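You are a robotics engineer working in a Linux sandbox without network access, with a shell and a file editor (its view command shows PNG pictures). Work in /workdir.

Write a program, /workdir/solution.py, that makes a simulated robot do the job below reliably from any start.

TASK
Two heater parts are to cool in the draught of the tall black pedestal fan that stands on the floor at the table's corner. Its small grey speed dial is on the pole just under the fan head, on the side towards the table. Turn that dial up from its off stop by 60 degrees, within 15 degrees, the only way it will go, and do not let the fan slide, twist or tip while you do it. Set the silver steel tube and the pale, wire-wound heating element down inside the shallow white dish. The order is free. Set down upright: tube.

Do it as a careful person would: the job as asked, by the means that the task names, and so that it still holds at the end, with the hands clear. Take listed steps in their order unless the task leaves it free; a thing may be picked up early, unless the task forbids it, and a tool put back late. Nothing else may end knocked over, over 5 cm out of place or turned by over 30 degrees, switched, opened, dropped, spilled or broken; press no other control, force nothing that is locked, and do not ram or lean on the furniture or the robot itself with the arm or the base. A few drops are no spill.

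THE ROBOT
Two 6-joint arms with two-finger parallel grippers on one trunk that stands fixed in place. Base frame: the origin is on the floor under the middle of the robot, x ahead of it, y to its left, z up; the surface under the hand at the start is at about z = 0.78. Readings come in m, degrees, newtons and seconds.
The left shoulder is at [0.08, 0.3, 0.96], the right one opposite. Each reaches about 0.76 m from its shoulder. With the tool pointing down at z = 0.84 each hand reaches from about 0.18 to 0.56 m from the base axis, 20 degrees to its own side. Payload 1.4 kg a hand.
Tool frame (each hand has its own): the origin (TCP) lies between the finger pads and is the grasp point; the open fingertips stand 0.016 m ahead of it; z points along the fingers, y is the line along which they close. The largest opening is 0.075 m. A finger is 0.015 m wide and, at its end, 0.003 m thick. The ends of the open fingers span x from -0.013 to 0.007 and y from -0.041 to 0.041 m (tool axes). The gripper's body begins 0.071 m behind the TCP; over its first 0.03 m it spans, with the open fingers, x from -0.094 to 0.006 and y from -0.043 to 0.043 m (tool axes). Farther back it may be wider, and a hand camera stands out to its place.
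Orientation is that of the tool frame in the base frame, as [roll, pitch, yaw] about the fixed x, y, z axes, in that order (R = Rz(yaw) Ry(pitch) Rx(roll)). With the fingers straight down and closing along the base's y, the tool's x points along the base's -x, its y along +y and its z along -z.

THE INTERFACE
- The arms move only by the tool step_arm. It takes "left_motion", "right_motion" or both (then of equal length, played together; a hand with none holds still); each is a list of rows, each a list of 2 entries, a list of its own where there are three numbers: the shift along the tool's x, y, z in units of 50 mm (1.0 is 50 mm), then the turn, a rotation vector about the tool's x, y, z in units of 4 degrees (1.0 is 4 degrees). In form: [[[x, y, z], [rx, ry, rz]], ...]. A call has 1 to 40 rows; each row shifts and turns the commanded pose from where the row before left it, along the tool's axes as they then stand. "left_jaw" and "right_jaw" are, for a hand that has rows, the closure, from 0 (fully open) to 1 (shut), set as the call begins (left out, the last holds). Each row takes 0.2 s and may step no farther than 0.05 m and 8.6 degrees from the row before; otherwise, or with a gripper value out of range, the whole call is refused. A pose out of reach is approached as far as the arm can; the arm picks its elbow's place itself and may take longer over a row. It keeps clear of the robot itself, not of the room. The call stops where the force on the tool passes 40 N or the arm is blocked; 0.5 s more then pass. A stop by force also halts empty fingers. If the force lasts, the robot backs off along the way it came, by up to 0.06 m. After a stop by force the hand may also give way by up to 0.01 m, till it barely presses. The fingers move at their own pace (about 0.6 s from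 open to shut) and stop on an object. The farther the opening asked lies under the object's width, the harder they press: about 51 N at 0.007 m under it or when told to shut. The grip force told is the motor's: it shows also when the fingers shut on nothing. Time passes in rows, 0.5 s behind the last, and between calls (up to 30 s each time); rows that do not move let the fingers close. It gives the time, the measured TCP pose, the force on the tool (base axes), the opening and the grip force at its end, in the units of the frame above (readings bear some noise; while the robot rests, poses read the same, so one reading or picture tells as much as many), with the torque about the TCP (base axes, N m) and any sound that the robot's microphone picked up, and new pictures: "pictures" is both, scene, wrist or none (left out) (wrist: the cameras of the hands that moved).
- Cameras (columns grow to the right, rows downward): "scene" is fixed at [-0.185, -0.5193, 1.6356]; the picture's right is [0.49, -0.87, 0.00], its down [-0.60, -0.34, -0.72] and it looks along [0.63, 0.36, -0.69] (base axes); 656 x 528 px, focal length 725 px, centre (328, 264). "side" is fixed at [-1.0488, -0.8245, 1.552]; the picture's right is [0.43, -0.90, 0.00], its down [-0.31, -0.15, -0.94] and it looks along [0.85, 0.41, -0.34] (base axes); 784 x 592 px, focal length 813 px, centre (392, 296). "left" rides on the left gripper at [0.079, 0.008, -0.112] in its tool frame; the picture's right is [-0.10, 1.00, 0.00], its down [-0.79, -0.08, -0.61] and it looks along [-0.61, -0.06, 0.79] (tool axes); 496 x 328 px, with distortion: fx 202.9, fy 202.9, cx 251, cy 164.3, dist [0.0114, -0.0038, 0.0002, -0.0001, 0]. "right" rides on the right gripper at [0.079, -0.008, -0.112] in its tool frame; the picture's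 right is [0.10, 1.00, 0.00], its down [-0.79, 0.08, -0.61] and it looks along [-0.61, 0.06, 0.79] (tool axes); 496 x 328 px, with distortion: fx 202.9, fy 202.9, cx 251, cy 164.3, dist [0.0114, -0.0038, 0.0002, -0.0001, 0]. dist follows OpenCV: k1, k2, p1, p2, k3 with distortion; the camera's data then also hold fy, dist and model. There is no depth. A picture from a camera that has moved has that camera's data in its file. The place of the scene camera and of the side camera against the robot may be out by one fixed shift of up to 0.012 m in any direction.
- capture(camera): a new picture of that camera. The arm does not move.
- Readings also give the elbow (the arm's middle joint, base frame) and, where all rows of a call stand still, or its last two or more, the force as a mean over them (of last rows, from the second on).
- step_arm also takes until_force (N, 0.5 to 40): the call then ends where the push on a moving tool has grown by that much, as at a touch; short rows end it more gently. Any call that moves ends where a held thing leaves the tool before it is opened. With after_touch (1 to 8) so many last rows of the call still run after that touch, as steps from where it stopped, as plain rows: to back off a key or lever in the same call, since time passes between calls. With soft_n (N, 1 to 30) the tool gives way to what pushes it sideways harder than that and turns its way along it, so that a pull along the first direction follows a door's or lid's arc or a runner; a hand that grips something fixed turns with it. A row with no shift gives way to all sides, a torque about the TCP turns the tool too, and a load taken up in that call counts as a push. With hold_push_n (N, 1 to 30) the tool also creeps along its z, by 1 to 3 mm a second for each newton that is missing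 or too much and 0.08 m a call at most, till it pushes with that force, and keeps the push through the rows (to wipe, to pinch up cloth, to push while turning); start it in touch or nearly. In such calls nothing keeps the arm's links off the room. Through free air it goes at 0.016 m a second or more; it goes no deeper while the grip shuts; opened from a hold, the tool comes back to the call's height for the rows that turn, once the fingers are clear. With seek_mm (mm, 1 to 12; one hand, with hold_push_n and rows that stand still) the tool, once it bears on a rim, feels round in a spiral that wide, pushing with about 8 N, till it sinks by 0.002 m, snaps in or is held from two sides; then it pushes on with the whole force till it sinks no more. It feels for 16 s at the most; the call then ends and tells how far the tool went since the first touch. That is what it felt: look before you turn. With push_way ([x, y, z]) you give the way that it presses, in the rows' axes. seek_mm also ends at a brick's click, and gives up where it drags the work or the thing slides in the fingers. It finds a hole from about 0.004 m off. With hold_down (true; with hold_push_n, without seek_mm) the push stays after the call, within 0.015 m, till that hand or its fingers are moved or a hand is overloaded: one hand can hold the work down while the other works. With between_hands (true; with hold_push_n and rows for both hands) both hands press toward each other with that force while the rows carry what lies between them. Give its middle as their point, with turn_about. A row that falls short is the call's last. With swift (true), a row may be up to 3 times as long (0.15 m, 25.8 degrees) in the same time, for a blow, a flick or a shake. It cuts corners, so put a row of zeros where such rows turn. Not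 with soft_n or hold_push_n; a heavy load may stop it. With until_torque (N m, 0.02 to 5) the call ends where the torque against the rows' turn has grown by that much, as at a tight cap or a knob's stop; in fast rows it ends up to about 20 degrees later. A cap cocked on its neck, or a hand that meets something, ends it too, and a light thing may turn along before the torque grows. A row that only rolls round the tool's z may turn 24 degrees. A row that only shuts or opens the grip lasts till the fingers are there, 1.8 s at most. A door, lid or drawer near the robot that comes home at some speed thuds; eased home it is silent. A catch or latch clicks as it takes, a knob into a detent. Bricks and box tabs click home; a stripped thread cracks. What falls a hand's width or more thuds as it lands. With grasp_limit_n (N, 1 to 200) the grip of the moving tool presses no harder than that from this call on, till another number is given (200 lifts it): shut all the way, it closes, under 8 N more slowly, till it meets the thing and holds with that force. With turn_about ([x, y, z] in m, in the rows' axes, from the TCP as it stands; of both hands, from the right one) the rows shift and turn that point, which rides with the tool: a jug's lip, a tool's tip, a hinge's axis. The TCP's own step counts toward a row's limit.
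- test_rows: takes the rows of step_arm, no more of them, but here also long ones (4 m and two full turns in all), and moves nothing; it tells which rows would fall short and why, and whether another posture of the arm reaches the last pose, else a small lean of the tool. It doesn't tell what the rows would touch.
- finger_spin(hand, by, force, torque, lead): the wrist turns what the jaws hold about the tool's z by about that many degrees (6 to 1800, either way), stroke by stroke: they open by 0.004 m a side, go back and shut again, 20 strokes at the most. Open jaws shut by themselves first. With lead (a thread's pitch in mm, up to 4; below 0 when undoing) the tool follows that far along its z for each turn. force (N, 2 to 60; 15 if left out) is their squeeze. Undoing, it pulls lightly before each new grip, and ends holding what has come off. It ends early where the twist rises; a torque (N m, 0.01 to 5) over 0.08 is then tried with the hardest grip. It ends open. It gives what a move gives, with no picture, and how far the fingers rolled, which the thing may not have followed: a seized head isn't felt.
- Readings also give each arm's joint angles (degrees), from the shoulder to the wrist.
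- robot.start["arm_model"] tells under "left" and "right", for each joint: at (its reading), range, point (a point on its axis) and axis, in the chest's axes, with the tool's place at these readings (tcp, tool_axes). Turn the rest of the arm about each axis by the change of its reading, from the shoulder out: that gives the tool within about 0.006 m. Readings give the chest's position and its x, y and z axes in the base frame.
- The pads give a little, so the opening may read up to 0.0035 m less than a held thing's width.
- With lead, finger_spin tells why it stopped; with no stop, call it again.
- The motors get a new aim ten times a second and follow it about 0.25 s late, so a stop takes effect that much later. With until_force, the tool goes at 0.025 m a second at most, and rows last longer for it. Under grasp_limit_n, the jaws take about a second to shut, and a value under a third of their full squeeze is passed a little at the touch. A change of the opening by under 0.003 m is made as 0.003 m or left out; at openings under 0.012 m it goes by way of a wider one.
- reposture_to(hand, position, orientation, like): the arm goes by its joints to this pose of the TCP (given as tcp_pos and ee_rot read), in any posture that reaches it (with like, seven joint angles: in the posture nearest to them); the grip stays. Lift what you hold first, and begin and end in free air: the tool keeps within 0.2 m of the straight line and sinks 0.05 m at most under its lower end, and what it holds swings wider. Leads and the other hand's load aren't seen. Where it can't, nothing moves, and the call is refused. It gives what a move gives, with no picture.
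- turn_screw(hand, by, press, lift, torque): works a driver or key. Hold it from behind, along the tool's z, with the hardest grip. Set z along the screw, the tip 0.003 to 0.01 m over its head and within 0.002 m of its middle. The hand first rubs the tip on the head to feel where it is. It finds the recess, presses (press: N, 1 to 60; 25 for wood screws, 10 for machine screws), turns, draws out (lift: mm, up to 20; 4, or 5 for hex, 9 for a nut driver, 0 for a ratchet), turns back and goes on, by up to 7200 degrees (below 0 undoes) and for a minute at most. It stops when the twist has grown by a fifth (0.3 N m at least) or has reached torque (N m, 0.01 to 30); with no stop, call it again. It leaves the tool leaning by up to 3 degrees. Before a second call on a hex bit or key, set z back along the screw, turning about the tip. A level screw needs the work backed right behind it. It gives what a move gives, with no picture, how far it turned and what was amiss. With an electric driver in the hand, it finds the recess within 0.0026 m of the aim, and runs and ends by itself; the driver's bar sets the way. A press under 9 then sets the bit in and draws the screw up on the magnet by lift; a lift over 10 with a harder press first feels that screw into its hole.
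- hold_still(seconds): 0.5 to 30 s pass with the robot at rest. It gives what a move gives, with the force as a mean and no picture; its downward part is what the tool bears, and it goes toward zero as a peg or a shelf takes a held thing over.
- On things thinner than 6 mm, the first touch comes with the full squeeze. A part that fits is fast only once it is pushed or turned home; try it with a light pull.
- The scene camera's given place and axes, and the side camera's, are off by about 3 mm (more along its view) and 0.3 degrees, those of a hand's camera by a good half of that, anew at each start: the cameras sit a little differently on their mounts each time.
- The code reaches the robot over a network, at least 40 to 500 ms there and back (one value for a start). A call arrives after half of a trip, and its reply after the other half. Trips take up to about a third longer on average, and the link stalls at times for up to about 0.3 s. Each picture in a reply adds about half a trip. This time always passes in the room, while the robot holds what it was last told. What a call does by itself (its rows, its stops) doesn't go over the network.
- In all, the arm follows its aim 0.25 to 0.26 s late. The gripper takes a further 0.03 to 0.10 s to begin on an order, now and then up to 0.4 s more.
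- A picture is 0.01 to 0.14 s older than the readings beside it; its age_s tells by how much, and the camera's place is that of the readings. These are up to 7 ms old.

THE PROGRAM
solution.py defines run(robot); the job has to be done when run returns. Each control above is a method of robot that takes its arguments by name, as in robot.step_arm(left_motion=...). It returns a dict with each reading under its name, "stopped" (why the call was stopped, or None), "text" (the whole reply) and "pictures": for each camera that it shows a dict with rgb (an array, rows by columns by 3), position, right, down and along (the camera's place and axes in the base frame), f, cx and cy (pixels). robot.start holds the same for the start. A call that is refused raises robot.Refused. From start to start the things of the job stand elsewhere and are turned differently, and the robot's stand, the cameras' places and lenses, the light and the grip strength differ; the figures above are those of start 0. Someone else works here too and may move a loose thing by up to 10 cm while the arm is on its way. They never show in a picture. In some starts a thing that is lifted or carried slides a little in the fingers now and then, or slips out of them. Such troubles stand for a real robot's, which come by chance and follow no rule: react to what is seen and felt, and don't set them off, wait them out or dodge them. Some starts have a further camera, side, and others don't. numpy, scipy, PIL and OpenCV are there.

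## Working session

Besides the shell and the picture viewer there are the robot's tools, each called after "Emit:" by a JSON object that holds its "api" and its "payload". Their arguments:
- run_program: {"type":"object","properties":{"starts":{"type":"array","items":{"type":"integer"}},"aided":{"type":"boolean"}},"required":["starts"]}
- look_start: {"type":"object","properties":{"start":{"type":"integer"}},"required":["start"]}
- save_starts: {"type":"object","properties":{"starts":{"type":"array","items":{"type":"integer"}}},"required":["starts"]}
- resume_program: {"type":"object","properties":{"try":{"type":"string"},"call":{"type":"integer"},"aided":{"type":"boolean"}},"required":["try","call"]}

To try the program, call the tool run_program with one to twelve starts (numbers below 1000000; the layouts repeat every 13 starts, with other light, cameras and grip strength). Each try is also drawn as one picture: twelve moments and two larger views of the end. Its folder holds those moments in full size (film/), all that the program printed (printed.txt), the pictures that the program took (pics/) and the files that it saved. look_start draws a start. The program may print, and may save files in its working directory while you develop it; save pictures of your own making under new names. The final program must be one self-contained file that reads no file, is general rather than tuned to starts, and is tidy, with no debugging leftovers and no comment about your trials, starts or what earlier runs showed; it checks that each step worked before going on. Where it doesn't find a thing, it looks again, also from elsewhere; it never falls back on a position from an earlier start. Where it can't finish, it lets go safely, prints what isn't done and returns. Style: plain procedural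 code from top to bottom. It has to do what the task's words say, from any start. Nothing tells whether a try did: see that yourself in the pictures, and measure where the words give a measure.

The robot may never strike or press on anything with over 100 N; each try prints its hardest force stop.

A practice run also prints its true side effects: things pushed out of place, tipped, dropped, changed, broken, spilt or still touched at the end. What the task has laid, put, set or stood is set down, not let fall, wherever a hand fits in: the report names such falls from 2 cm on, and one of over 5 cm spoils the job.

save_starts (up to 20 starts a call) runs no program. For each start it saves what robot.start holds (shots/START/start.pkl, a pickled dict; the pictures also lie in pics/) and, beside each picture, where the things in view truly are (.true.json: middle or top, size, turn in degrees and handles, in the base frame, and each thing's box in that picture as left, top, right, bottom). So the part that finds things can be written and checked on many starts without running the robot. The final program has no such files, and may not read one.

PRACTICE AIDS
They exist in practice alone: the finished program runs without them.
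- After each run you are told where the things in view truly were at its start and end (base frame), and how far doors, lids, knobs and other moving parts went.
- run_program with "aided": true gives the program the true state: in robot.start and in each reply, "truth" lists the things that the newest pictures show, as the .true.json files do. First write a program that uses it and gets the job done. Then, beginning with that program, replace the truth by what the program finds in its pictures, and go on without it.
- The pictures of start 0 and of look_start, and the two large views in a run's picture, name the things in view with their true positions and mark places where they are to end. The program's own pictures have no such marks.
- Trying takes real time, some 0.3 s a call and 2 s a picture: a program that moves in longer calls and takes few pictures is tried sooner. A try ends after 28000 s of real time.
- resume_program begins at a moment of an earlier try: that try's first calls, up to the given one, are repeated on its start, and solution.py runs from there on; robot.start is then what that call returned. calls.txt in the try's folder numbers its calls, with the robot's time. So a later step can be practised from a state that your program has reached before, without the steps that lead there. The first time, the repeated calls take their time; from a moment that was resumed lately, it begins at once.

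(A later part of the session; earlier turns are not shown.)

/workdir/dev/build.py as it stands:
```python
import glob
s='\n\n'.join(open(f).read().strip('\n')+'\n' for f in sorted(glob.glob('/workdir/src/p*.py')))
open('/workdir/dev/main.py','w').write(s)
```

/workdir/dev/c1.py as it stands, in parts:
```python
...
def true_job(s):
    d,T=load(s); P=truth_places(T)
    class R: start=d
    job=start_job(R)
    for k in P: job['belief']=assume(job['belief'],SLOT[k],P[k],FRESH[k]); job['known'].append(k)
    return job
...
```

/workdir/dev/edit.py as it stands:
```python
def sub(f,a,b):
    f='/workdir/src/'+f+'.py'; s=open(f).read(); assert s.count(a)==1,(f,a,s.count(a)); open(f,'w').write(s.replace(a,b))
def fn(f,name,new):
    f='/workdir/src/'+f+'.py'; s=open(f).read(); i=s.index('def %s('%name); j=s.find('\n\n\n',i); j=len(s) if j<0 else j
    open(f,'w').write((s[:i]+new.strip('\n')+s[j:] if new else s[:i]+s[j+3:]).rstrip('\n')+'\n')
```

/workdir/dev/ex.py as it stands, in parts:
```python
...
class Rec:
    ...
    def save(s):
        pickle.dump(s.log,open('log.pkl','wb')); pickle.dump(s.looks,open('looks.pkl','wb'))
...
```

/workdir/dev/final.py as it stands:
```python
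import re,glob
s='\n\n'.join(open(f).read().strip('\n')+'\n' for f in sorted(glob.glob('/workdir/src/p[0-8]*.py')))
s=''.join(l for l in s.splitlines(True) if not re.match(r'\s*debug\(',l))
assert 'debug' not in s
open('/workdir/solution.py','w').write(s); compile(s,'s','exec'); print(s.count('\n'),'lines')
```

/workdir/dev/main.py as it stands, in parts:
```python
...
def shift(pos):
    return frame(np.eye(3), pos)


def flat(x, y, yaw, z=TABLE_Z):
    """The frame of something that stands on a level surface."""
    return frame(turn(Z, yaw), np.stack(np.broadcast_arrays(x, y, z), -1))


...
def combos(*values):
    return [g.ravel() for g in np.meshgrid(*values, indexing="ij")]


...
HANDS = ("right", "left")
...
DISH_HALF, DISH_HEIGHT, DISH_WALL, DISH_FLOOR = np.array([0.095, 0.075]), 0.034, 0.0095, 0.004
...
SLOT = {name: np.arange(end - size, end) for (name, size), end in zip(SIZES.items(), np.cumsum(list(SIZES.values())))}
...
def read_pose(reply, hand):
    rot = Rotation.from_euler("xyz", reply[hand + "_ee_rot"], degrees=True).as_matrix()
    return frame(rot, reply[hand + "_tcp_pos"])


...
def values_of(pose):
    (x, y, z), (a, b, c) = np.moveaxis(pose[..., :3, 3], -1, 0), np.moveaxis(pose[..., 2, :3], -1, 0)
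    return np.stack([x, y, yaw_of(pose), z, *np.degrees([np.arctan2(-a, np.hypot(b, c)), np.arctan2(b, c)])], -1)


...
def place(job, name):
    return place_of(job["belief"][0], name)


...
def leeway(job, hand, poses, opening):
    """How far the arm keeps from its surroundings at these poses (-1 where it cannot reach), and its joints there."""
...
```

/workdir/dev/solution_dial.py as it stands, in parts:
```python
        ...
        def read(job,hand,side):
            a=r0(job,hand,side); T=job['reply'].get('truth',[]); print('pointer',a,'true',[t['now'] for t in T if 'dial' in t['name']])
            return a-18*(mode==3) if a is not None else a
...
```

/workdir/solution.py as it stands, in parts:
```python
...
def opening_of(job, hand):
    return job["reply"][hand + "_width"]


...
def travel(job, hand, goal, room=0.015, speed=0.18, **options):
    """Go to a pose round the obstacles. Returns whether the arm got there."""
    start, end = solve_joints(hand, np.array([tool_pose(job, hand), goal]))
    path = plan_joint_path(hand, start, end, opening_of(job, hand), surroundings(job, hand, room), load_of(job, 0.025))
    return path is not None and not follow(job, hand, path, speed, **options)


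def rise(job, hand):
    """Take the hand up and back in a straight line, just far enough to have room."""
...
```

View /workdir/runs/045_start83/film.png

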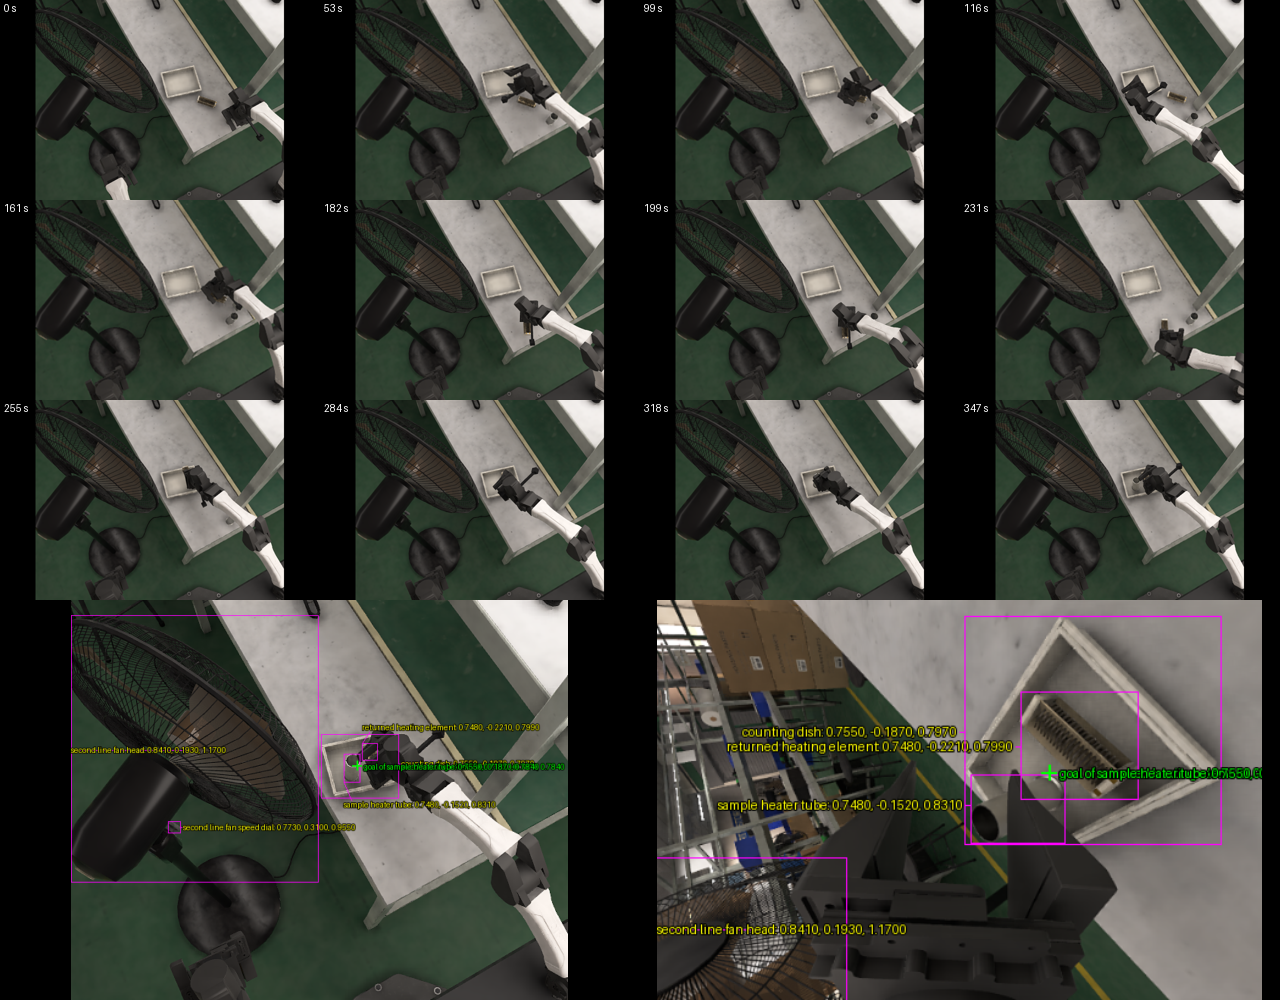

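```bash
cd /workdir/dev; cat ../src/p4.py; cat > m7.py <<'E'
from c1 import *
for s in range(13):
    job=true_job(s); st=job['belief'][0]
    st[SLOT['element']]=values_of(place(job,'dish')@flat(0.04,0,90,DISH_FLOOR)); st[SLOT['tube']]=values_of(place(job,'dish')@flat(-0.04,0,90,DISH_FLOOR))
    out=[]
    for hand in HANDS:
        offs=np.stack(combos([0,-0.05],[0,0.06,-0.06],[0.05,0.1]),-1)
        homes=shift(offs)@read_pose(job['robot'].start,hand)
        out.append((leeway(job,hand,homes,0.056)[0]*1000).round().astype(int).tolist())
    print(s,*out)
E
python m7.py
```

```text
# ---------------------------------------------------------------- the dial
# The cage leaves no room in front of the dial, so the hand takes it by the rim from the side and swings round its axis.

DIAL_TURN, DETENT_PITCH, DIAL_STROKE, DIAL_OPENING, DIAL_GRIP_FORCE = 60, 60, 22, 0.044, 50


def dial_grip(job, side, swing, back=0.0):
    """The tool at the dial's rim, swung the way that turns it up; side 1 is the side of the OFF mark."""
    level = frame(turn(Z, -17 * side) @ np.array([-X, side * Z, side * Y]).T, [DIAL_OUT + 0.002, -side * (back + 0.001), 0])
    return place(job, "fan") @ frame(turn(X, -np.asarray(swing)), DIAL_Z * Z) @ level


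def best_stroke(job, hand, side):
    """The room that a hand has at this side of the dial in the stroke that has the most, and that stroke's middle angle."""
    swings = np.arange(-25, 26, 2.5)
    poses = np.array([dial_grip(job, side, swings, back) for back in (0, 0.04, 0.08)])
    free, q = leeway(job, hand, poses, DIAL_OPENING)
    worth = (free + 0.0002 * np.minimum(joint_margin(q), 20)).min(0) - 0.003 * np.abs(q[0, :, 4]) / 45
    return max((worth[i - 4:i + 5].min(), swings[i]) for i in range(4, len(swings) - 4))


def watch_fan(job, hand, afresh=False):
    """Look at the fan with a hand's camera; afresh, this picture may overrule the earlier ones as to the fan's place.
    Returns the picture, or None if the fan was not recognised in it."""
    views = photograph(job, hand)
    belief, score, tally = align(job["belief"], views, ["fan"], job["known"])
    if afresh:
        others = [name for name in job["known"] if name != "fan"]
        fit = fit_guesses(job["belief"], views, "fan", others, fan_turned(belief[0]))[0]
        debug("afresh", round(score), round(fit[1]), fit[0][0][SLOT["fan"]], belief[0][SLOT["fan"]])
        if fit[1] > score + 5 and not near(place_of(fit[0][0], "fan"), place_of(belief[0], "fan"), 0.01, 2):
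            belief, _, tally = fit
    found, visible = tally["fan"]
    debug("fan", tally["fan"].round(), belief[0][SLOT["fan"]], belief[0][SLOT[hand]][:12].round(1))
    if found < max(12, 0.4 * visible):
        return None
    job["belief"] = belief
    return views[0]


def view_dial(job, hand, side, room):
    """Bring the camera to where it sees the face of the dial. Returns its picture, or None."""
    fan, knob = place(job, "fan"), np.array([DIAL_OUT, 0, DIAL_Z])
    offsets = job["rng"].uniform([0.02, 0.05, -0.12], [0.13, 0.24, 0.14], (12000, 3)) * [1, -side, 1]
    merits = np.log(offsets[:, 0] / (offsets ** 2).sum(1)) + 3 * offsets[:, 2]
    posture = solve_joints(hand, dial_grip(job, side, 0, 0.05))
    arrived = go_to_view(job, hand, carry(fan, knob[None]), carry(fan, knob + offsets), merits, room, posture, 13)
    return watch_fan(job, hand, True) if arrived else None


def pointer_angle(job, view):
    """The angle from OFF at which a bright line best matches the dial's face, and how well it does (up to 1; 0 if a
    finger is in the way). Smooth shading is taken out of both, as the face is glossy."""
    eye, face = eyes_of(job["belief"][0], view, "fan"), DIAL_OUT + DIAL_HALF + 0.0011
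    disc = project(view, eye, facing(lathe(*[(r, face) for r in np.linspace(0.002, 0.0075, 12)]), DIAL_Z))
    angles, line = np.arange(-15, 196), beads([face, -0.002, 0], [face, -0.0105, 0], 12)
    lines = project(view, eye, carry(frame(turn(X, -angles), DIAL_Z * Z), line))
    patterns = np.exp(-((disc - lines[:, :, None]) ** 2).sum(-1) / 2).sum(1)
    u, v = (disc - disc.mean(0)).T
    shading = np.linalg.qr(np.transpose([u ** i * v ** j for i in range(5) for j in range(5 - i)]))[0]
    seen, patterns = (unit(a - a @ shading @ shading.T) for a in (sample(view["image"], disc).mean(-1), patterns))
    return angles[np.argmax(patterns @ seen)], (patterns @ seen).max() * sample(view["free"], disc).min()


def read_dial(job, hand, side):
    """The dial's angle as its pointer shows it, or None."""
    for _ in range(6):
        view = view_dial(job, hand, side, 0.015)
        if view is not None:
            angle, sureness = pointer_angle(job, view)
            debug("pointer", angle, sureness)
            if sureness > 0.55:
                return angle
    return None


def stroke_dial(job, hand, side, degrees):
    """Turn the dial by this much in short strokes, but no farther than to a click. Returns by about how much it did."""
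    count = int(np.ceil(abs(degrees) / DIAL_STROKE))
    swings = best_stroke(job, hand, side)[1] + np.linspace(-0.5, 0.5, 9) * degrees / count
    if not travel(job, hand, dial_grip(job, side, swings[0], 0.08), 0.01):
        return 0
    for back in (0.035, 0):
        if watch_fan(job, hand) is None or glide(job, hand, dial_grip(job, side, swings[0], back), 0.04):
            glide(job, hand, dial_grip(job, side, swings[0], 0.08))
            return 0
    watch_fan(job, hand)
    made, grips, reached = 0, dial_grip(job, side, swings), 0
    for _ in range(count):
        if reached > 0 and follow(job, hand, grips[:reached][::-1], 0.04):
            break
        settle(job, hand, grips[0])
        set_jaws(job, hand, 0, 6, grasp_limit_n=DIAL_GRIP_FORCE)
        debug("shut", job=job, hand=hand, goal=grips[0])
        missed = abs(opening_of(job, hand) - 2 * DIAL_RADIUS) > 0.005
        stopped = missed or follow(job, hand, grips[1:], 0.03, until_click=True)
        reached = np.argmin(apart(grips, tool_pose(job, hand))[1])
        made += swings[reached] - swings[0]
        debug("swung", made, job=job, hand=hand, goal=grips[reached])
        set_jaws(job, hand, DIAL_OPENING)
        debug("let", job=job, hand=hand, goal=grips[reached])
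        if stopped or job["clicked"]:
            break
    glide(job, hand, dial_grip(job, side, swings[reached], 0.08), 0.05)
    return made


def set_dial(job, hand, side):
    """Each round aims a little beyond the setting, to be sure of its detent. After a click, the pointer only has to
    tell which detent the dial is in. Returns what is amiss, or None."""
    angle = 0
    for _ in range(6):
        job["clicked"] = False
        made = stroke_dial(job, hand, side, DIAL_TURN - angle + 5 * np.sign(DIAL_TURN - angle))
        seen = read_dial(job, hand, side)
        if seen is None and not job["clicked"]:
            return "the dial's pointer could not be read"
        angle = angle + made if seen is None else seen
        if job["clicked"]:
            angle = DETENT_PITCH * round(angle / DETENT_PITCH)
        if abs(angle - DIAL_TURN) < 7:
            return None
    return f"the dial stands at about {angle:.0f} degrees"


def turn_dial(job):
    """Use the hand that has the most room at the dial, or else the other. Returns what is amiss, or None."""
    options = [(best_stroke(job, hand, side)[0], hand, side) for hand in HANDS for side in (1, -1)]
    for room, hand, side in sorted(options, reverse=True):
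        if room < -0.01:
            break
        set_jaws(job, hand, DIAL_OPENING, 1)
        if any(view_dial(job, hand, side, 0.035) for _ in range(4)):
            amiss = set_dial(job, hand, side)
            withdraw(job, hand)
            return amiss
        withdraw(job, hand)
    return "no hand got to the dial"
0 [50, 50, 17, 12, 50, 50, 50, 50, 11, 7, 50, 50] [24, 24, 50, 50, -29, -37, 50, 49, 50, 50, 7, -9]
1 [50, 50, 19, 21, 50, 50, 50, 50, 29, 25, 50, 50] [50, 50, 50, 50, 24, 21, 50, 50, 50, 50, 45, 45]
2 [50, 50, 7, 5, 50, 50, 50, 50, 11, 5, 50, 50] [0, -3, 50, 50, -37, -64, 22, 22, 50, 50, -26, -40]
3 [50, 50, 50, 50, 50, 50, 50, 50, 50, 50, 50, 50] [-23, -23, 38, 38, -13, -39, 12, 2, 50, 50, 22, 4]
4 [25, 24, -47, -54, 50, 50, 30, 27, -34, -42, 50, 50] [50, 50, 50, 50, 4, -1000, 50, 50, 50, 50, 31, 28]
5 [25, 25, 50, 50, -32, -32, 42, 42, 50, 50, -18, -18] [50, 50, 50, 50, 50, 50, 50, 50, 50, 50, 50, 50]
6 [47, 38, 22, 21, 50, -1000, 50, 50, 50, 50, 50, -1000] [50, 50, 50, 50, 50, 50, 50, 50, 50, 50, 50, 50]
7 [50, 50, 50, 50, 50, 50, 50, 50, 50, 50, 50, 50] [50, 45, 50, -1000, 50, -1000, 50, 50, 50, 50, 50, 50]
8 [50, 50, 50, 50, 50, 50, 50, 50, 50, 50, 50, 50] [13, 3, 50, 50, 22, 3, 50, 43, 50, 50, 50, 47]
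9 [23, 21, -50, -57, 50, 50, 28, 24, -35, -43, 50, 50] [50, 50, 50, 50, 6, 6, 50, 50, 50, 50, 33, 30]
10 [50, 50, 50, 50, 50, 50, 50, 50, 50, 50, 50, 50] [-22, -24, 38, 38, -12, -39, 12, 2, 50, 50, 22, 4]
11 [23, 21, -49, -56, 50, 50, 28, 25, -35, -43, 50, 50] [50, 50, 50, 50, 6, 6, 50, 50, 50, 50, 33, 29]
12 [23, 23, 50, 50, -32, -32, 41, 41, 50, 50, -20, -20] [50, 50, 50, 50, 50, 50, 50, 50, 50, 50, 50, 50]
```

```bash
cd /workdir/dev; python - <<'E'
from edit import *
fn('p3','withdraw','''
def withdraw(job, hand):
    """Take the hand away from its work, to a place with room near where it began."""
    homes = shift(np.stack(combos([0, -0.05], [0, 0.06, -0.06], [0.05]), -1)) @ read_pose(job["robot"].start, hand)
    rise(job, hand)
    free = leeway(job, hand, homes, opening_of(job, hand))[0]
    if free.max() > 0.04:
        travel(job, hand, homes[np.argmax(free)])
''')
E
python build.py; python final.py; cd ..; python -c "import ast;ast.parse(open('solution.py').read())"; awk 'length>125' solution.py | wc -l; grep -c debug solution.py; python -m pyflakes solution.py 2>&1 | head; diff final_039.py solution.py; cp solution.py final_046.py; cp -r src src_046
```

```text
1731 lines
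0
0
python3.13: No module named pyflakes
987c987,988
<     home = shift(0.05 * Z) @ read_pose(job["robot"].start, hand)
---
>     """Take the hand away from its work, to a place with room near where it began."""
>     homes = shift(np.stack(combos([0, -0.05], [0, 0.06, -0.06], [0.05]), -1)) @ read_pose(job["robot"].start, hand)
989,990c990,992
<     if leeway(job, hand, home[None], opening_of(job, hand))[0][0] > 0.04:
<         travel(job, hand, home)
---
>     free = leeway(job, hand, homes, opening_of(job, hand))[0]
>     if free.max() > 0.04:
>         travel(job, hand, homes[np.argmax(free)])
1443,1446c1445,1448
< def open_grip(job, name, goal, pose, choice):
<     """The tool's pose in the part's frame before the jaws shut, and their opening. A fallen part may lie against
<     something: they then come down off its middle and draw it away. One that lies crosswise far out can only be taken
<     askew, to be brought nearer."""
---
> def open_grip(name, goal, pose, choice):
>     """The tool's pose in the part's frame before the jaws shut, and their opening. A lying part may be close to
>     something: they then come down off its middle and draw it away. One that lies crosswise far out, or points at an
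>     obstacle, can only be taken askew, to be brought nearer."""
1448c1450
<     sidestep = 0.02 if toppled(name, pose) else 0.01 * (name == "element" and name in job["fallen"])
---
>     sidestep = 0.02 if toppled(name, pose) else 0.01 * (name == "element")
1480c1482
<         start, jaws = open_grip(job, name, goal, where[name], choice)
---
>         start, jaws = open_grip(name, goal, where[name], choice)
1533c1535,1536
<     stages = [(name, "bench") for name in parts] + [(name, "side") for name in parts if toppled(name, place(job, name))]
---
>     level = [name for name in parts if name == "element" or toppled(name, place(job, name))]
>     stages = [(name, "bench") for name in parts] + [(name, "side") for name in level if name == "tube"]
1535c1538
<     for starts in ([[]], [[stage] for stage in stages], [[(name, "nearer")] for name in parts if name in job["fallen"]]):
---
>     for starts in ([[]], [[stage] for stage in stages], [[(name, "nearer")] for name in level]):
1570c1573
<     grip, opening = open_grip(job, name, aim, place(job, name), choice)
---
>     grip, opening = open_grip(name, aim, place(job, name), choice)
1612,1613c1615,1616
<     """Lower the held part in short steps until it bears on something, which is early if it has slid in the fingers;
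<     then ease off. Returns whether it does."""
---
>     """Lower the held part in short steps until it bears on something; then ease off. Returns whether it does. It touches
>     early if it has slid in the fingers, but friction can hold the arm up for a step too, so that must be felt twice."""
1616c1619
<         aim = min(height - 0.009, 0.045)
---
>         before, aim, held_up = height, min(height - 0.009, 0.045), lag > 0
1622c1625
<         if lag > 0.005 + min(max(height - 0.004, 0), 0.006):
---
>         if lag > 0.005 and (height < 0.005 or (held_up and abs(height - before) < 0.004)):
```

Emit:
{"api": "run_program", "payload": {"starts": [93,94,95,96,97,98,99,100,101,102,103,104]}}

```text
start 93: the program ran to its end; ended at 414 s after 121 calls; force stops 0; side effects: none; picture: runs/046_start93/film.png
truly, at the start (base frame, m): second line fan speed dial middle [0.573, 0.11, 0.955], turned to 0.0 degrees (shut 0.0, open 180.0); returned heating element middle [0.354, -0.353, 0.795], turned 135.0 degrees; counting dish top [0.599, -0.406, 0.784], turned -97.0 degrees; sample heater tube middle [0.459, -0.402, 0.827], turned -125.0 degrees; counting dish middle [0.599, -0.406, 0.797], turned -97.0 degrees
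truly, at the end (base frame, m): second line fan speed dial middle [0.573, 0.11, 0.955], turned to 60.0 degrees (shut 0.0, open 180.0); returned heating element middle [0.599, -0.429, 0.799], turned 131.0 degrees; counting dish top [0.599, -0.406, 0.784], turned -97.0 degrees; sample heater tube middle [0.637, -0.367, 0.831], turned -37.0 degrees; counting dish middle [0.599, -0.406, 0.797], turned -97.0 degrees; second line fan rotor middle [0.651, -0.025, 1.166], turned to 295859.5 degrees (shut 0.0, open 360.0); second line fan head middle [0.641, -0.008, 1.166], turned to 1.2 degrees (shut -12.0, open 16.0)
truly, parts that move: second line fan speed dial turns from 0 (shut) to 180 (open) degrees: 0 at the start, 0 to 60.4 on the way, 60 at the end; second line fan rotor turns from 0 (shut) to 360 (open) degrees: -0 at the start, -0 to 295860 on the way, 295860 at the end; second line fan head turns from -12 (shut) to 16 (open) degrees: 0.1 at the start, 0.1 to 1.2 on the way, 1.2 at the end
Done: both parts are in the dish and the dial is turned up.

start 94: the program ran to its end; ended at 269 s after 101 calls; force stops 0; side effects: none; picture: runs/046_start94/film.png
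truly, at the start (base frame, m): second line fan speed dial middle [0.623, 0.16, 0.955], turned to 0.0 degrees (shut 0.0, open 180.0); returned heating element middle [0.313, -0.29, 0.795], turned -155.0 degrees; counting dish top [0.57, -0.314, 0.784], turned 52.0 degrees; sample heater tube middle [0.41, -0.373, 0.827], turned -169.0 degrees; counting dish middle [0.57, -0.314, 0.797], turned 52.0 degrees
truly, at the end (base frame, m): second line fan speed dial middle [0.623, 0.16, 0.955], turned to 60.0 degrees (shut 0.0, open 180.0); returned heating element middle [0.549, -0.316, 0.799], turned 70.0 degrees; counting dish top [0.57, -0.314, 0.784], turned 52.0 degrees; sample heater tube middle [0.628, -0.293, 0.831], turned -84.0 degrees; counting dish middle [0.57, -0.314, 0.797], turned 52.0 degrees
truly, parts that move: second line fan speed dial turns from 0 (shut) to 180 (open) degrees: 0 at the start, 0 to 60 on the way, 60 at the end; second line fan rotor turns from 0 (shut) to 360 (open) degrees: -0 at the start, -0 to 174750 on the way, 174750 at the end; second line fan head turns from -12 (shut) to 16 (open) degrees: 0.1 at the start, 0.1 to 0.8 on the way, 0.8 at the end
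Done: both parts are in the dish and the dial is turned up.

start 95: the program ran to its end; ended at 337 s after 108 calls; force stops 0; side effects: none; picture: runs/046_start95/film.png
truly, at the start (base frame, m): second line fan speed dial middle [0.623, 0.06, 0.955], turned to 0.0 degrees (shut 0.0, open 180.0); returned heating element middle [0.613, -0.339, 0.795], turned -10.0 degrees; counting dish top [0.672, -0.492, 0.784], turned -92.0 degrees; sample heater tube middle [0.441, -0.475, 0.827], turned 76.0 degrees; counting dish middle [0.672, -0.492, 0.797], turned -92.0 degrees
truly, at the end (base frame, m): second line fan speed dial middle [0.623, 0.06, 0.955], turned to 60.0 degrees (shut 0.0, open 180.0); returned heating element middle [0.677, -0.464, 0.799], turned -2.0 degrees; counting dish top [0.672, -0.492, 0.784], turned -92.0 degrees; sample heater tube middle [0.671, -0.536, 0.831], turned 123.0 degrees; counting dish middle [0.672, -0.492, 0.797], turned -92.0 degrees
truly, parts that move: second line fan speed dial turns from 0 (shut) to 180 (open) degrees: 0 at the start, 0 to 60.3 on the way, 60 at the end; second line fan rotor turns from 0 (shut) to 360 (open) degrees: -0 at the start, -0 to 158167 on the way, 158167 at the end; second line fan head turns from -12 (shut) to 16 (open) degrees: 0.1 at the start, 0.1 to 0.8 on the way, 0.8 at the end
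Done: both parts are in the dish and the dial is turned up.

start 96: the program ran to its end; ended at 603 s after 193 calls; force stops 0; side effects: none; picture: runs/046_start96/film.png
truly, at the start (base frame, m): second line fan speed dial middle [0.773, 0.31, 0.955], turned to 0.0 degrees (shut 0.0, open 180.0); returned heating element middle [0.595, -0.252, 0.795], turned 42.0 degrees; counting dish top [0.755, -0.187, 0.784], turned -105.0 degrees; sample heater tube middle [0.451, -0.307, 0.827], turned -74.0 degrees; counting dish middle [0.755, -0.187, 0.797], turned -105.0 degrees
truly, at the end (base frame, m): second line fan speed dial middle [0.773, 0.31, 0.955], turned to 59.9 degrees (shut 0.0, open 180.0); returned heating element middle [0.749, -0.221, 0.799], turned -6.0 degrees; counting dish top [0.755, -0.187, 0.784], turned -105.0 degrees; sample heater tube middle [0.744, -0.152, 0.831], turned -13.0 degrees; counting dish middle [0.755, -0.187, 0.797], turned -105.0 degrees
truly, parts that move: second line fan speed dial turns from 0 (shut) to 180 (open) degrees: 0 at the start, 0 to 59.9 on the way, 59.9 at the end; second line fan head turns from -12 (shut) to 16 (open) degrees: 0.1 at the start, 0.1 to 0.9 on the way, 0.9 at the end; second line fan rotor turns from 0 (shut) to 360 (open) degrees: -0 at the start, -0 to 181184 on the way, 181184 at the end
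Done: both parts are in the dish and the dial is turned up.

start 97: the program ran to its end; ended at 346 s after 103 calls; force stops 0; side effects: none; picture: runs/046_start97/film.png
truly, at the start (base frame, m): second line fan speed dial middle [0.624, -0.469, 0.955], turned to 0.0 degrees (shut 0.0, open 180.0); returned heating element middle [0.189, -0.627, 0.795], turned 18.0 degrees; counting dish top [0.339, -0.817, 0.784], turned -134.0 degrees; sample heater tube middle [0.134, -0.554, 0.827], turned -130.0 degrees; counting dish middle [0.339, -0.817, 0.797], turned -134.0 degrees
truly, at the end (base frame, m): second line fan speed dial middle [0.624, -0.469, 0.955], turned to 59.9 degrees (shut 0.0, open 180.0); returned heating element middle [0.357, -0.799, 0.799], turned -45.0 degrees; counting dish top [0.339, -0.817, 0.784], turned -134.0 degrees; sample heater tube middle [0.296, -0.833, 0.831], turned 149.0 degrees; counting dish middle [0.339, -0.817, 0.797], turned -134.0 degrees
truly, parts that move: second line fan speed dial turns from 0 (shut) to 180 (open) degrees: 0 at the start, 0 to 59.9 on the way, 59.9 at the end; second line fan rotor turns from 0 (shut) to 360 (open) degrees: -0 at the start, -0 to 208162 on the way, 208162 at the end; second line fan head turns from -12 (shut) to 16 (open) degrees: 0.1 at the start, 0.1 to 0.9 on the way, 0.9 at the end
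Done: both parts are in the dish and the dial is turned up.

start 98: the program ran to its end; ended at 273 s after 98 calls; force stops 0; side effects: none; picture: runs/046_start98/film.png
truly, at the start (base frame, m): second line fan speed dial middle [0.723, 0.16, 0.955], turned to 0.0 degrees (shut 0.0, open 180.0); returned heating element middle [0.564, -0.289, 0.795], turned 65.0 degrees; counting dish top [0.752, -0.4, 0.784], turned 34.0 degrees; sample heater tube middle [0.477, -0.392, 0.827], turned -32.0 degrees; counting dish middle [0.752, -0.4, 0.797], turned 34.0 degrees
truly, at the end (base frame, m): second line fan speed dial middle [0.723, 0.16, 0.955], turned to 60.0 degrees (shut 0.0, open 180.0); returned heating element middle [0.741, -0.411, 0.799], turned -11.0 degrees; counting dish top [0.752, -0.4, 0.784], turned 34.0 degrees; sample heater tube middle [0.782, -0.354, 0.831], turned 15.0 degrees; counting dish middle [0.752, -0.4, 0.797], turned 34.0 degrees
truly, parts that move: second line fan speed dial turns from 0 (shut) to 180 (open) degrees: 0 at the start, 0 to 60.1 on the way, 60 at the end; second line fan rotor turns from 0 (shut) to 360 (open) degrees: -0 at the start, -0 to 128096 on the way, 128096 at the end; second line fan head turns from -12 (shut) to 16 (open) degrees: 0.1 at the start, 0.1 to 0.7 on the way, 0.7 at the end
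Done: both parts are in the dish and the dial is turned up.

start 99: the program ran to its end; ended at 334 s after 114 calls; force stops 0; side effects: none; picture: runs/046_start99/film.png
truly, at the start (base frame, m): second line fan speed dial middle [0.673, 0.16, 0.955], turned to 0.0 degrees (shut 0.0, open 180.0); returned heating element middle [0.357, -0.251, 0.795], turned -175.0 degrees; counting dish top [0.61, -0.414, 0.784], turned 179.0 degrees; sample heater tube middle [0.386, -0.435, 0.827], turned -140.0 degrees; counting dish middle [0.61, -0.414, 0.797], turned 179.0 degrees
truly, at the end (base frame, m): second line fan speed dial middle [0.673, 0.16, 0.955], turned to 60.1 degrees (shut 0.0, open 180.0); returned heating element middle [0.625, -0.407, 0.799], turned 151.0 degrees; counting dish top [0.61, -0.414, 0.784], turned 179.0 degrees; sample heater tube middle [0.567, -0.443, 0.831], turned -120.0 degrees; counting dish middle [0.61, -0.414, 0.797], turned 179.0 degrees
truly, parts that move: second line fan speed dial turns from 0 (shut) to 180 (open) degrees: 0 at the start, 0 to 61.5 on the way, 60.1 at the end; second line fan head turns from -12 (shut) to 16 (open) degrees: 0.1 at the start, 0.1 to 0.7 on the way, 0.7 at the end; second line fan rotor turns from 0 (shut) to 360 (open) degrees: -0 at the start, -0 to 146204 on the way, 146204 at the end
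Done: both parts are in the dish and the dial is turned up.

start 100: the program ran to its end; ended at 319 s after 113 calls; force stops 0; side effects: none; picture: runs/046_start100/film.png
truly, at the start (base frame, m): second line fan speed dial middle [0.623, 0.06, 0.955], turned to 0.0 degrees (shut 0.0, open 180.0); returned heating element middle [0.436, -0.337, 0.795], turned 13.0 degrees; counting dish top [0.619, -0.423, 0.784], turned -120.0 degrees; sample heater tube middle [0.472, -0.46, 0.827], turned 127.0 degrees; counting dish middle [0.619, -0.423, 0.797], turned -120.0 degrees
truly, at the end (base frame, m): second line fan speed dial middle [0.623, 0.06, 0.955], turned to 60.1 degrees (shut 0.0, open 180.0); returned heating element middle [0.607, -0.451, 0.799], turned -31.0 degrees; counting dish top [0.619, -0.423, 0.784], turned -120.0 degrees; sample heater tube middle [0.662, -0.399, 0.831], turned 111.0 degrees; counting dish middle [0.619, -0.423, 0.797], turned -120.0 degrees
truly, parts that move: second line fan speed dial turns from 0 (shut) to 180 (open) degrees: 0 at the start, 0 to 61.6 on the way, 60.1 at the end; second line fan rotor turns from 0 (shut) to 360 (open) degrees: -0 at the start, -0 to 137913 on the way, 137913 at the end; second line fan head turns from -12 (shut) to 16 (open) degrees: 0.1 at the start, 0.1 to 0.7 on the way, 0.7 at the end
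Done: both parts are in the dish and the dial is turned up.

start 101: the program ran to its end; ended at 287 s after 104 calls; force stops 0; side effects: none; picture: runs/046_start101/film.png
truly, at the start (base frame, m): second line fan speed dial middle [0.623, 0.16, 0.955], turned to 0.0 degrees (shut 0.0, open 180.0); returned heating element middle [0.348, -0.253, 0.795], turned 82.0 degrees; counting dish top [0.553, -0.425, 0.784], turned 8.0 degrees; sample heater tube middle [0.517, -0.268, 0.827], turned -56.0 degrees; counting dish middle [0.553, -0.425, 0.797], turned 8.0 degrees
truly, at the end (base frame, m): second line fan speed dial middle [0.623, 0.16, 0.955], turned to 59.9 degrees (shut 0.0, open 180.0); returned heating element middle [0.573, -0.422, 0.799], turned 49.0 degrees; counting dish top [0.553, -0.425, 0.784], turned 8.0 degrees; sample heater tube middle [0.505, -0.408, 0.831], turned -93.0 degrees; counting dish middle [0.553, -0.425, 0.797], turned 8.0 degrees
truly, parts that move: second line fan speed dial turns from 0 (shut) to 180 (open) degrees: 0 at the start, 0 to 60.4 on the way, 59.9 at the end; second line fan rotor turns from 0 (shut) to 360 (open) degrees: -0 at the start, -0 to 145338 on the way, 145338 at the end; second line fan head turns from -12 (shut) to 16 (open) degrees: 0.1 at the start, 0.1 to 0.7 on the way, 0.7 at the end
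Done: both parts are in the dish and the dial is turned up.

start 102: the program ran to its end; ended at 412 s after 135 calls; force stops 0; side effects: none; picture: runs/046_start102/film.png
truly, at the start (base frame, m): second line fan speed dial middle [0.623, 0.06, 0.955], turned to 0.0 degrees (shut 0.0, open 180.0); returned heating element middle [0.436, -0.466, 0.795], turned 31.0 degrees; counting dish top [0.655, -0.44, 0.784], turned 7.0 degrees; sample heater tube middle [0.315, -0.493, 0.827], turned 134.0 degrees; counting dish middle [0.655, -0.44, 0.797], turned 7.0 degrees
truly, at the end (base frame, m): second line fan speed dial middle [0.623, 0.06, 0.955], turned to 60.1 degrees (shut 0.0, open 180.0); returned heating element middle [0.674, -0.44, 0.799], turned 145.0 degrees; counting dish top [0.655, -0.44, 0.784], turned 7.0 degrees; sample heater tube middle [0.607, -0.468, 0.831], turned -98.0 degrees; counting dish middle [0.655, -0.44, 0.797], turned 7.0 degrees
truly, parts that move: second line fan speed dial turns from 0 (shut) to 180 (open) degrees: 0 at the start, 0 to 60.4 on the way, 60.1 at the end; second line fan rotor turns from 0 (shut) to 360 (open) degrees: -0 at the start, -0 to 187908 on the way, 187908 at the end; second line fan head turns from -12 (shut) to 16 (open) degrees: 0.1 at the start, 0.1 to 0.9 on the way, 0.9 at the end
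Done: both parts are in the dish and the dial is turned up.

start 103: the program ran to its end; ended at 593 s after 180 calls; force stops 0; side effects: none; picture: runs/046_start103/film.png
truly, at the start (base frame, m): second line fan speed dial middle [0.773, 0.31, 0.955], turned to 0.0 degrees (shut 0.0, open 180.0); returned heating element middle [0.562, -0.087, 0.795], turned -167.0 degrees; counting dish top [0.76, -0.25, 0.784], turned -99.0 degrees; sample heater tube middle [0.531, -0.153, 0.827], turned -27.0 degrees; counting dish middle [0.76, -0.25, 0.797], turned -99.0 degrees
truly, at the end (base frame, m): second line fan speed dial middle [0.773, 0.31, 0.955], turned to 59.8 degrees (shut 0.0, open 180.0); returned heating element middle [0.76, -0.29, 0.799], turned 171.0 degrees; counting dish top [0.76, -0.25, 0.784], turned -99.0 degrees; sample heater tube middle [0.751, -0.2, 0.831], turned -68.0 degrees; counting dish middle [0.76, -0.25, 0.797], turned -99.0 degrees
truly, parts that move: second line fan speed dial turns from 0 (shut) to 180 (open) degrees: 0 at the start, 0 to 59.8 on the way, 59.8 at the end; second line fan head turns from -12 (shut) to 16 (open) degrees: 0.1 at the start, 0.1 to 0.7 on the way, 0.7 at the end; second line fan rotor turns from 0 (shut) to 360 (open) degrees: -0 at the start, -0 to 142080 on the way, 142080 at the end
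Done: both parts are in the dish and the dial is turned up.

start 104: the program ran to its end; ended at 288 s after 108 calls; force stops 0; side effects: none; picture: runs/046_start104/film.png
truly, at the start (base frame, m): second line fan speed dial middle [0.623, 0.11, 0.955], turned to 0.0 degrees (shut 0.0, open 180.0); returned heating element middle [0.329, -0.287, 0.795], turned 2.0 degrees; counting dish top [0.539, -0.433, 0.784], turned 97.0 degrees; sample heater tube middle [0.292, -0.361, 0.827], turned 96.0 degrees; counting dish middle [0.539, -0.433, 0.797], turned 97.0 degrees
truly, at the end (base frame, m): second line fan speed dial middle [0.623, 0.11, 0.955], turned to 60.0 degrees (shut 0.0, open 180.0); returned heating element middle [0.538, -0.404, 0.799], turned 8.0 degrees; counting dish top [0.539, -0.433, 0.784], turned 97.0 degrees; sample heater tube middle [0.565, -0.472, 0.831], turned 178.0 degrees; counting dish middle [0.539, -0.433, 0.797], turned 97.0 degrees
truly, parts that move: second line fan speed dial turns from 0 (shut) to 180 (open) degrees: 0 at the start, 0 to 62 on the way, 60 at the end; second line fan head turns from -12 (shut) to 16 (open) degrees: 0.1 at the start, 0.1 to 0.6 on the way, 0.6 at the end; second line fan rotor turns from 0 (shut) to 360 (open) degrees: -0 at the start, -0 to 118278 on the way, 118278 at the end
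Done: both parts are in the dish and the dial is turned up.
```

```bash
cd /workdir; cmp solution.py final_046.py && echo "solution = final_046"; for s in 96 103 102 93; do echo $s; ls runs/046_start$s/pics | grep png | tr '\n' ' '; echo; done
```

```text
solution = final_046
96
000_left.png 000_right.png 000_scene.png 000_side.png 003_left.png 008_right.png 008_scene.png 013_right.png 018_right.png 026_right.png 026_scene.png 029_right.png 029_scene.png 040_right.png 040_scene.png 045_right.png 045_scene.png 049_right.png 052_right.png 057_right.png 057_scene.png 059_right.png 059_scene.png 063_right.png 063_scene.png 065_right.png 065_scene.png 067_right.png 071_right.png 073_right.png 077_right.png 080_right.png 085_right.png 085_scene.png 087_right.png 087_scene.png 095_right.png 095_scene.png 100_right.png 100_scene.png 102_right.png 102_scene.png 104_right.png 107_right.png 110_right.png 114_right.png 116_right.png 121_right.png 121_scene.png 123_right.png 123_scene.png 132_right.png 132_scene.png 137_right.png 137_scene.png 140_right.png 144_right.png 151_right.png 151_scene.png 153_right.png 153_scene.png 161_right.png 161_scene.png 165_right.png 165_scene.png 168_left.png 170_left.png 172_left.png 174_left.png 214_left.png 218_right.png 218_scene.png 
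103
000_left.png 000_right.png 000_scene.png 000_side.png 003_left.png 008_right.png 008_scene.png 012_right.png 017_right.png 023_right.png 023_scene.png 026_right.png 026_scene.png 037_right.png 037_scene.png 043_right.png 043_scene.png 047_right.png 049_right.png 054_right.png 054_scene.png 058_right.png 058_scene.png 061_right.png 061_scene.png 063_right.png 067_right.png 071_right.png 075_right.png 077_right.png 085_right.png 085_scene.png 088_right.png 088_scene.png 091_right.png 094_right.png 096_right.png 100_right.png 102_right.png 107_right.png 107_scene.png 109_right.png 109_scene.png 118_right.png 118_scene.png 123_right.png 123_scene.png 125_right.png 125_scene.png 127_right.png 130_right.png 134_right.png 138_right.png 140_right.png 145_right.png 145_scene.png 147_right.png 147_scene.png 156_right.png 156_scene.png 161_right.png 161_scene.png 164_left.png 166_left.png 168_left.png 171_left.png 206_left.png 210_right.png 210_scene.png 
102
000_left.png 000_right.png 000_scene.png 000_side.png 003_left.png 007_right.png 007_scene.png 011_right.png 014_right.png 020_right.png 020_scene.png 023_right.png 023_scene.png 027_right.png 031_right.png 036_right.png 036_scene.png 038_right.png 038_scene.png 048_right.png 048_scene.png 052_right.png 052_scene.png 056_right.png 059_right.png 063_right.png 063_scene.png 065_right.png 065_scene.png 075_right.png 075_scene.png 080_right.png 080_scene.png 083_right.png 085_right.png 090_right.png 090_scene.png 092_right.png 092_scene.png 098_right.png 098_scene.png 102_right.png 102_scene.png 107_right.png 109_right.png 111_right.png 113_right.png 149_right.png 154_right.png 154_scene.png 
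93
000_left.png 000_right.png 000_scene.png 000_side.png 003_left.png 006_right.png 006_scene.png 011_right.png 013_right.png 022_right.png 022_scene.png 025_right.png 025_scene.png 028_right.png 032_right.png 034_right.png 038_right.png 040_right.png 046_right.png 046_scene.png 048_right.png 048_scene.png 057_right.png 057_scene.png 062_right.png 062_scene.png 065_right.png 070_right.png 075_right.png 075_scene.png 077_right.png 077_scene.png 087_right.png 087_scene.png 093_right.png 093_scene.png 098_right.png 100_right.png 102_right.png 105_right.png 138_right.png 140_right.png 145_right.png 145_scene.png 
```

View /workdir/runs/046_start96/film.png

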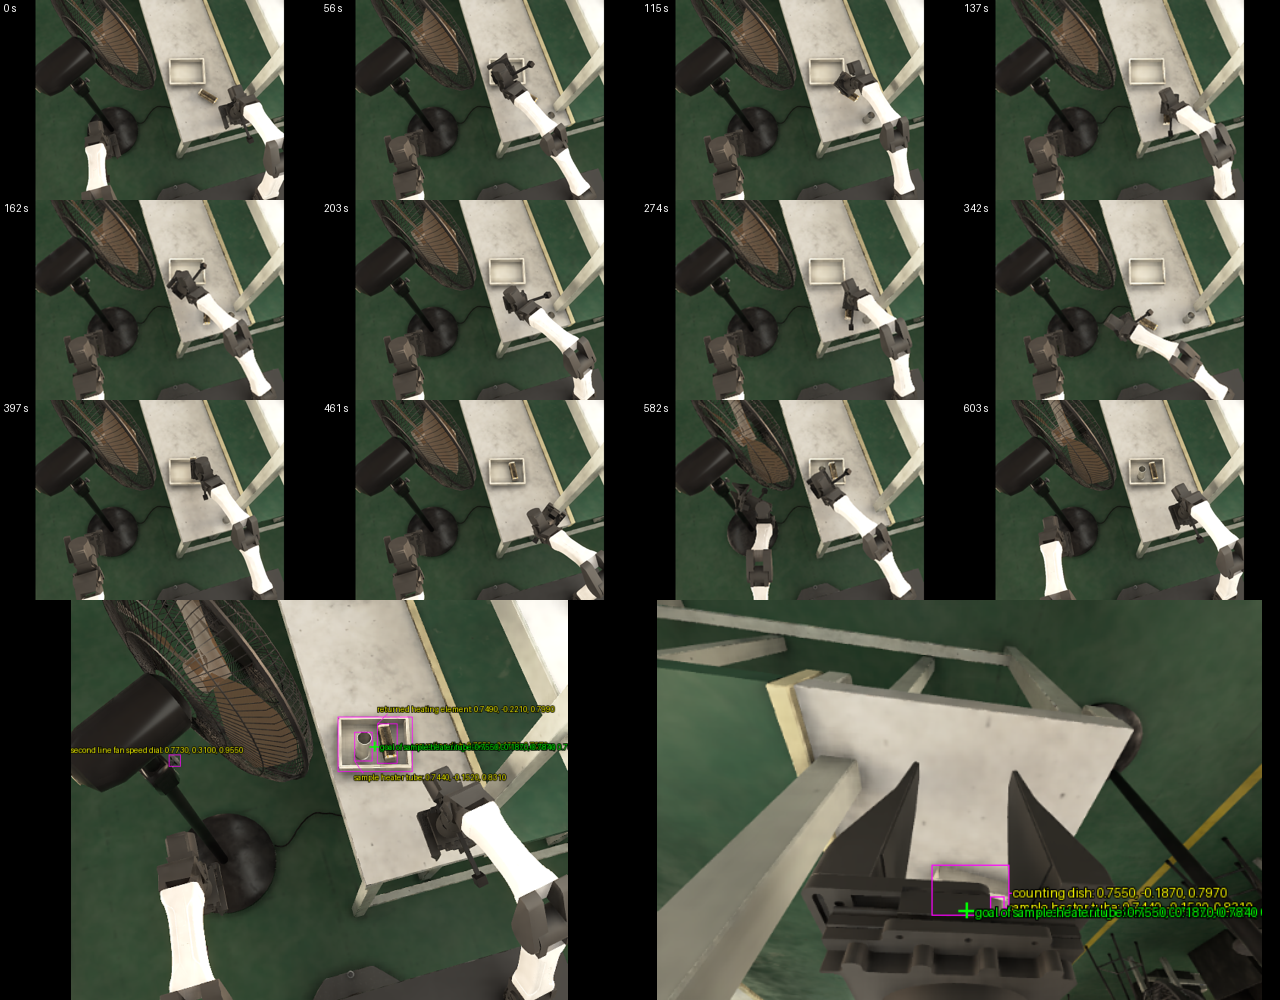

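View /workdir/runs/046_start103/film.png

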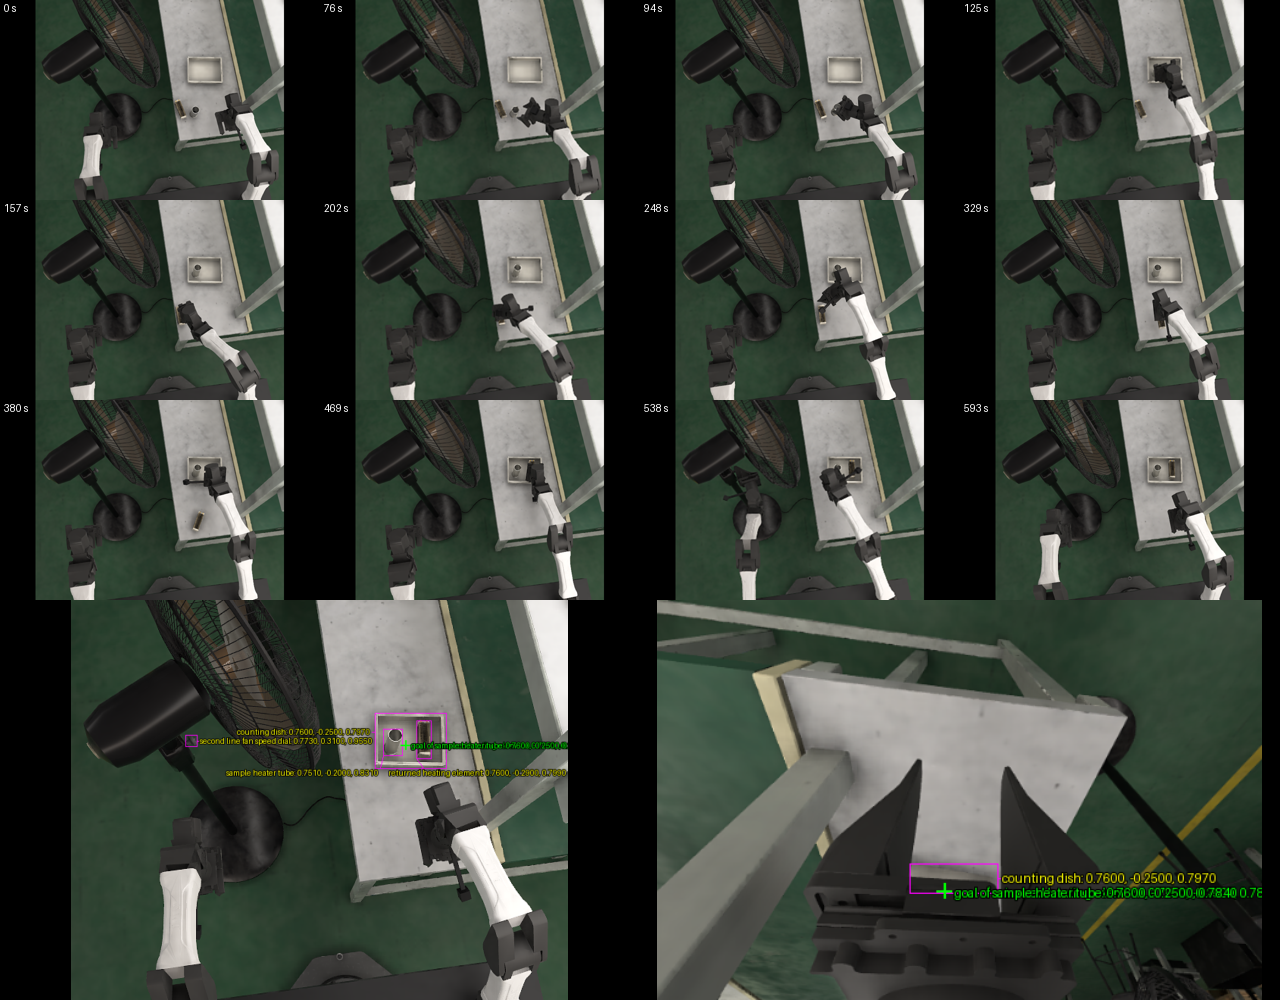

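```bash
cd /workdir; python - <<'E'
from PIL import Image, ImageDraw
def sheet(run,ids,out):
    W,H=372,246; n=4
    im=Image.new('RGB',(W*n,H*((len(ids)+n-1)//n)))
    for i,k in enumerate(ids):
        p=Image.open(f'runs/{run}/pics/{k:03d}_right.png').convert('RGB').resize((W,H)); ImageDraw.Draw(p).text((4,4),str(k),fill=(255,255,0),font_size=22)
        im.paste(p,((i%n)*W,(i//n)*H))
    im.save(out)
sheet('046_start96',[52,57,59,63,65,67,71,80,85,87,95,102],'v/s96.png')
sheet('046_start103',[49,54,58,61,63,77,85,88,102,107,118,125],'v/s103.png')
E
```

```text
(no output)
```

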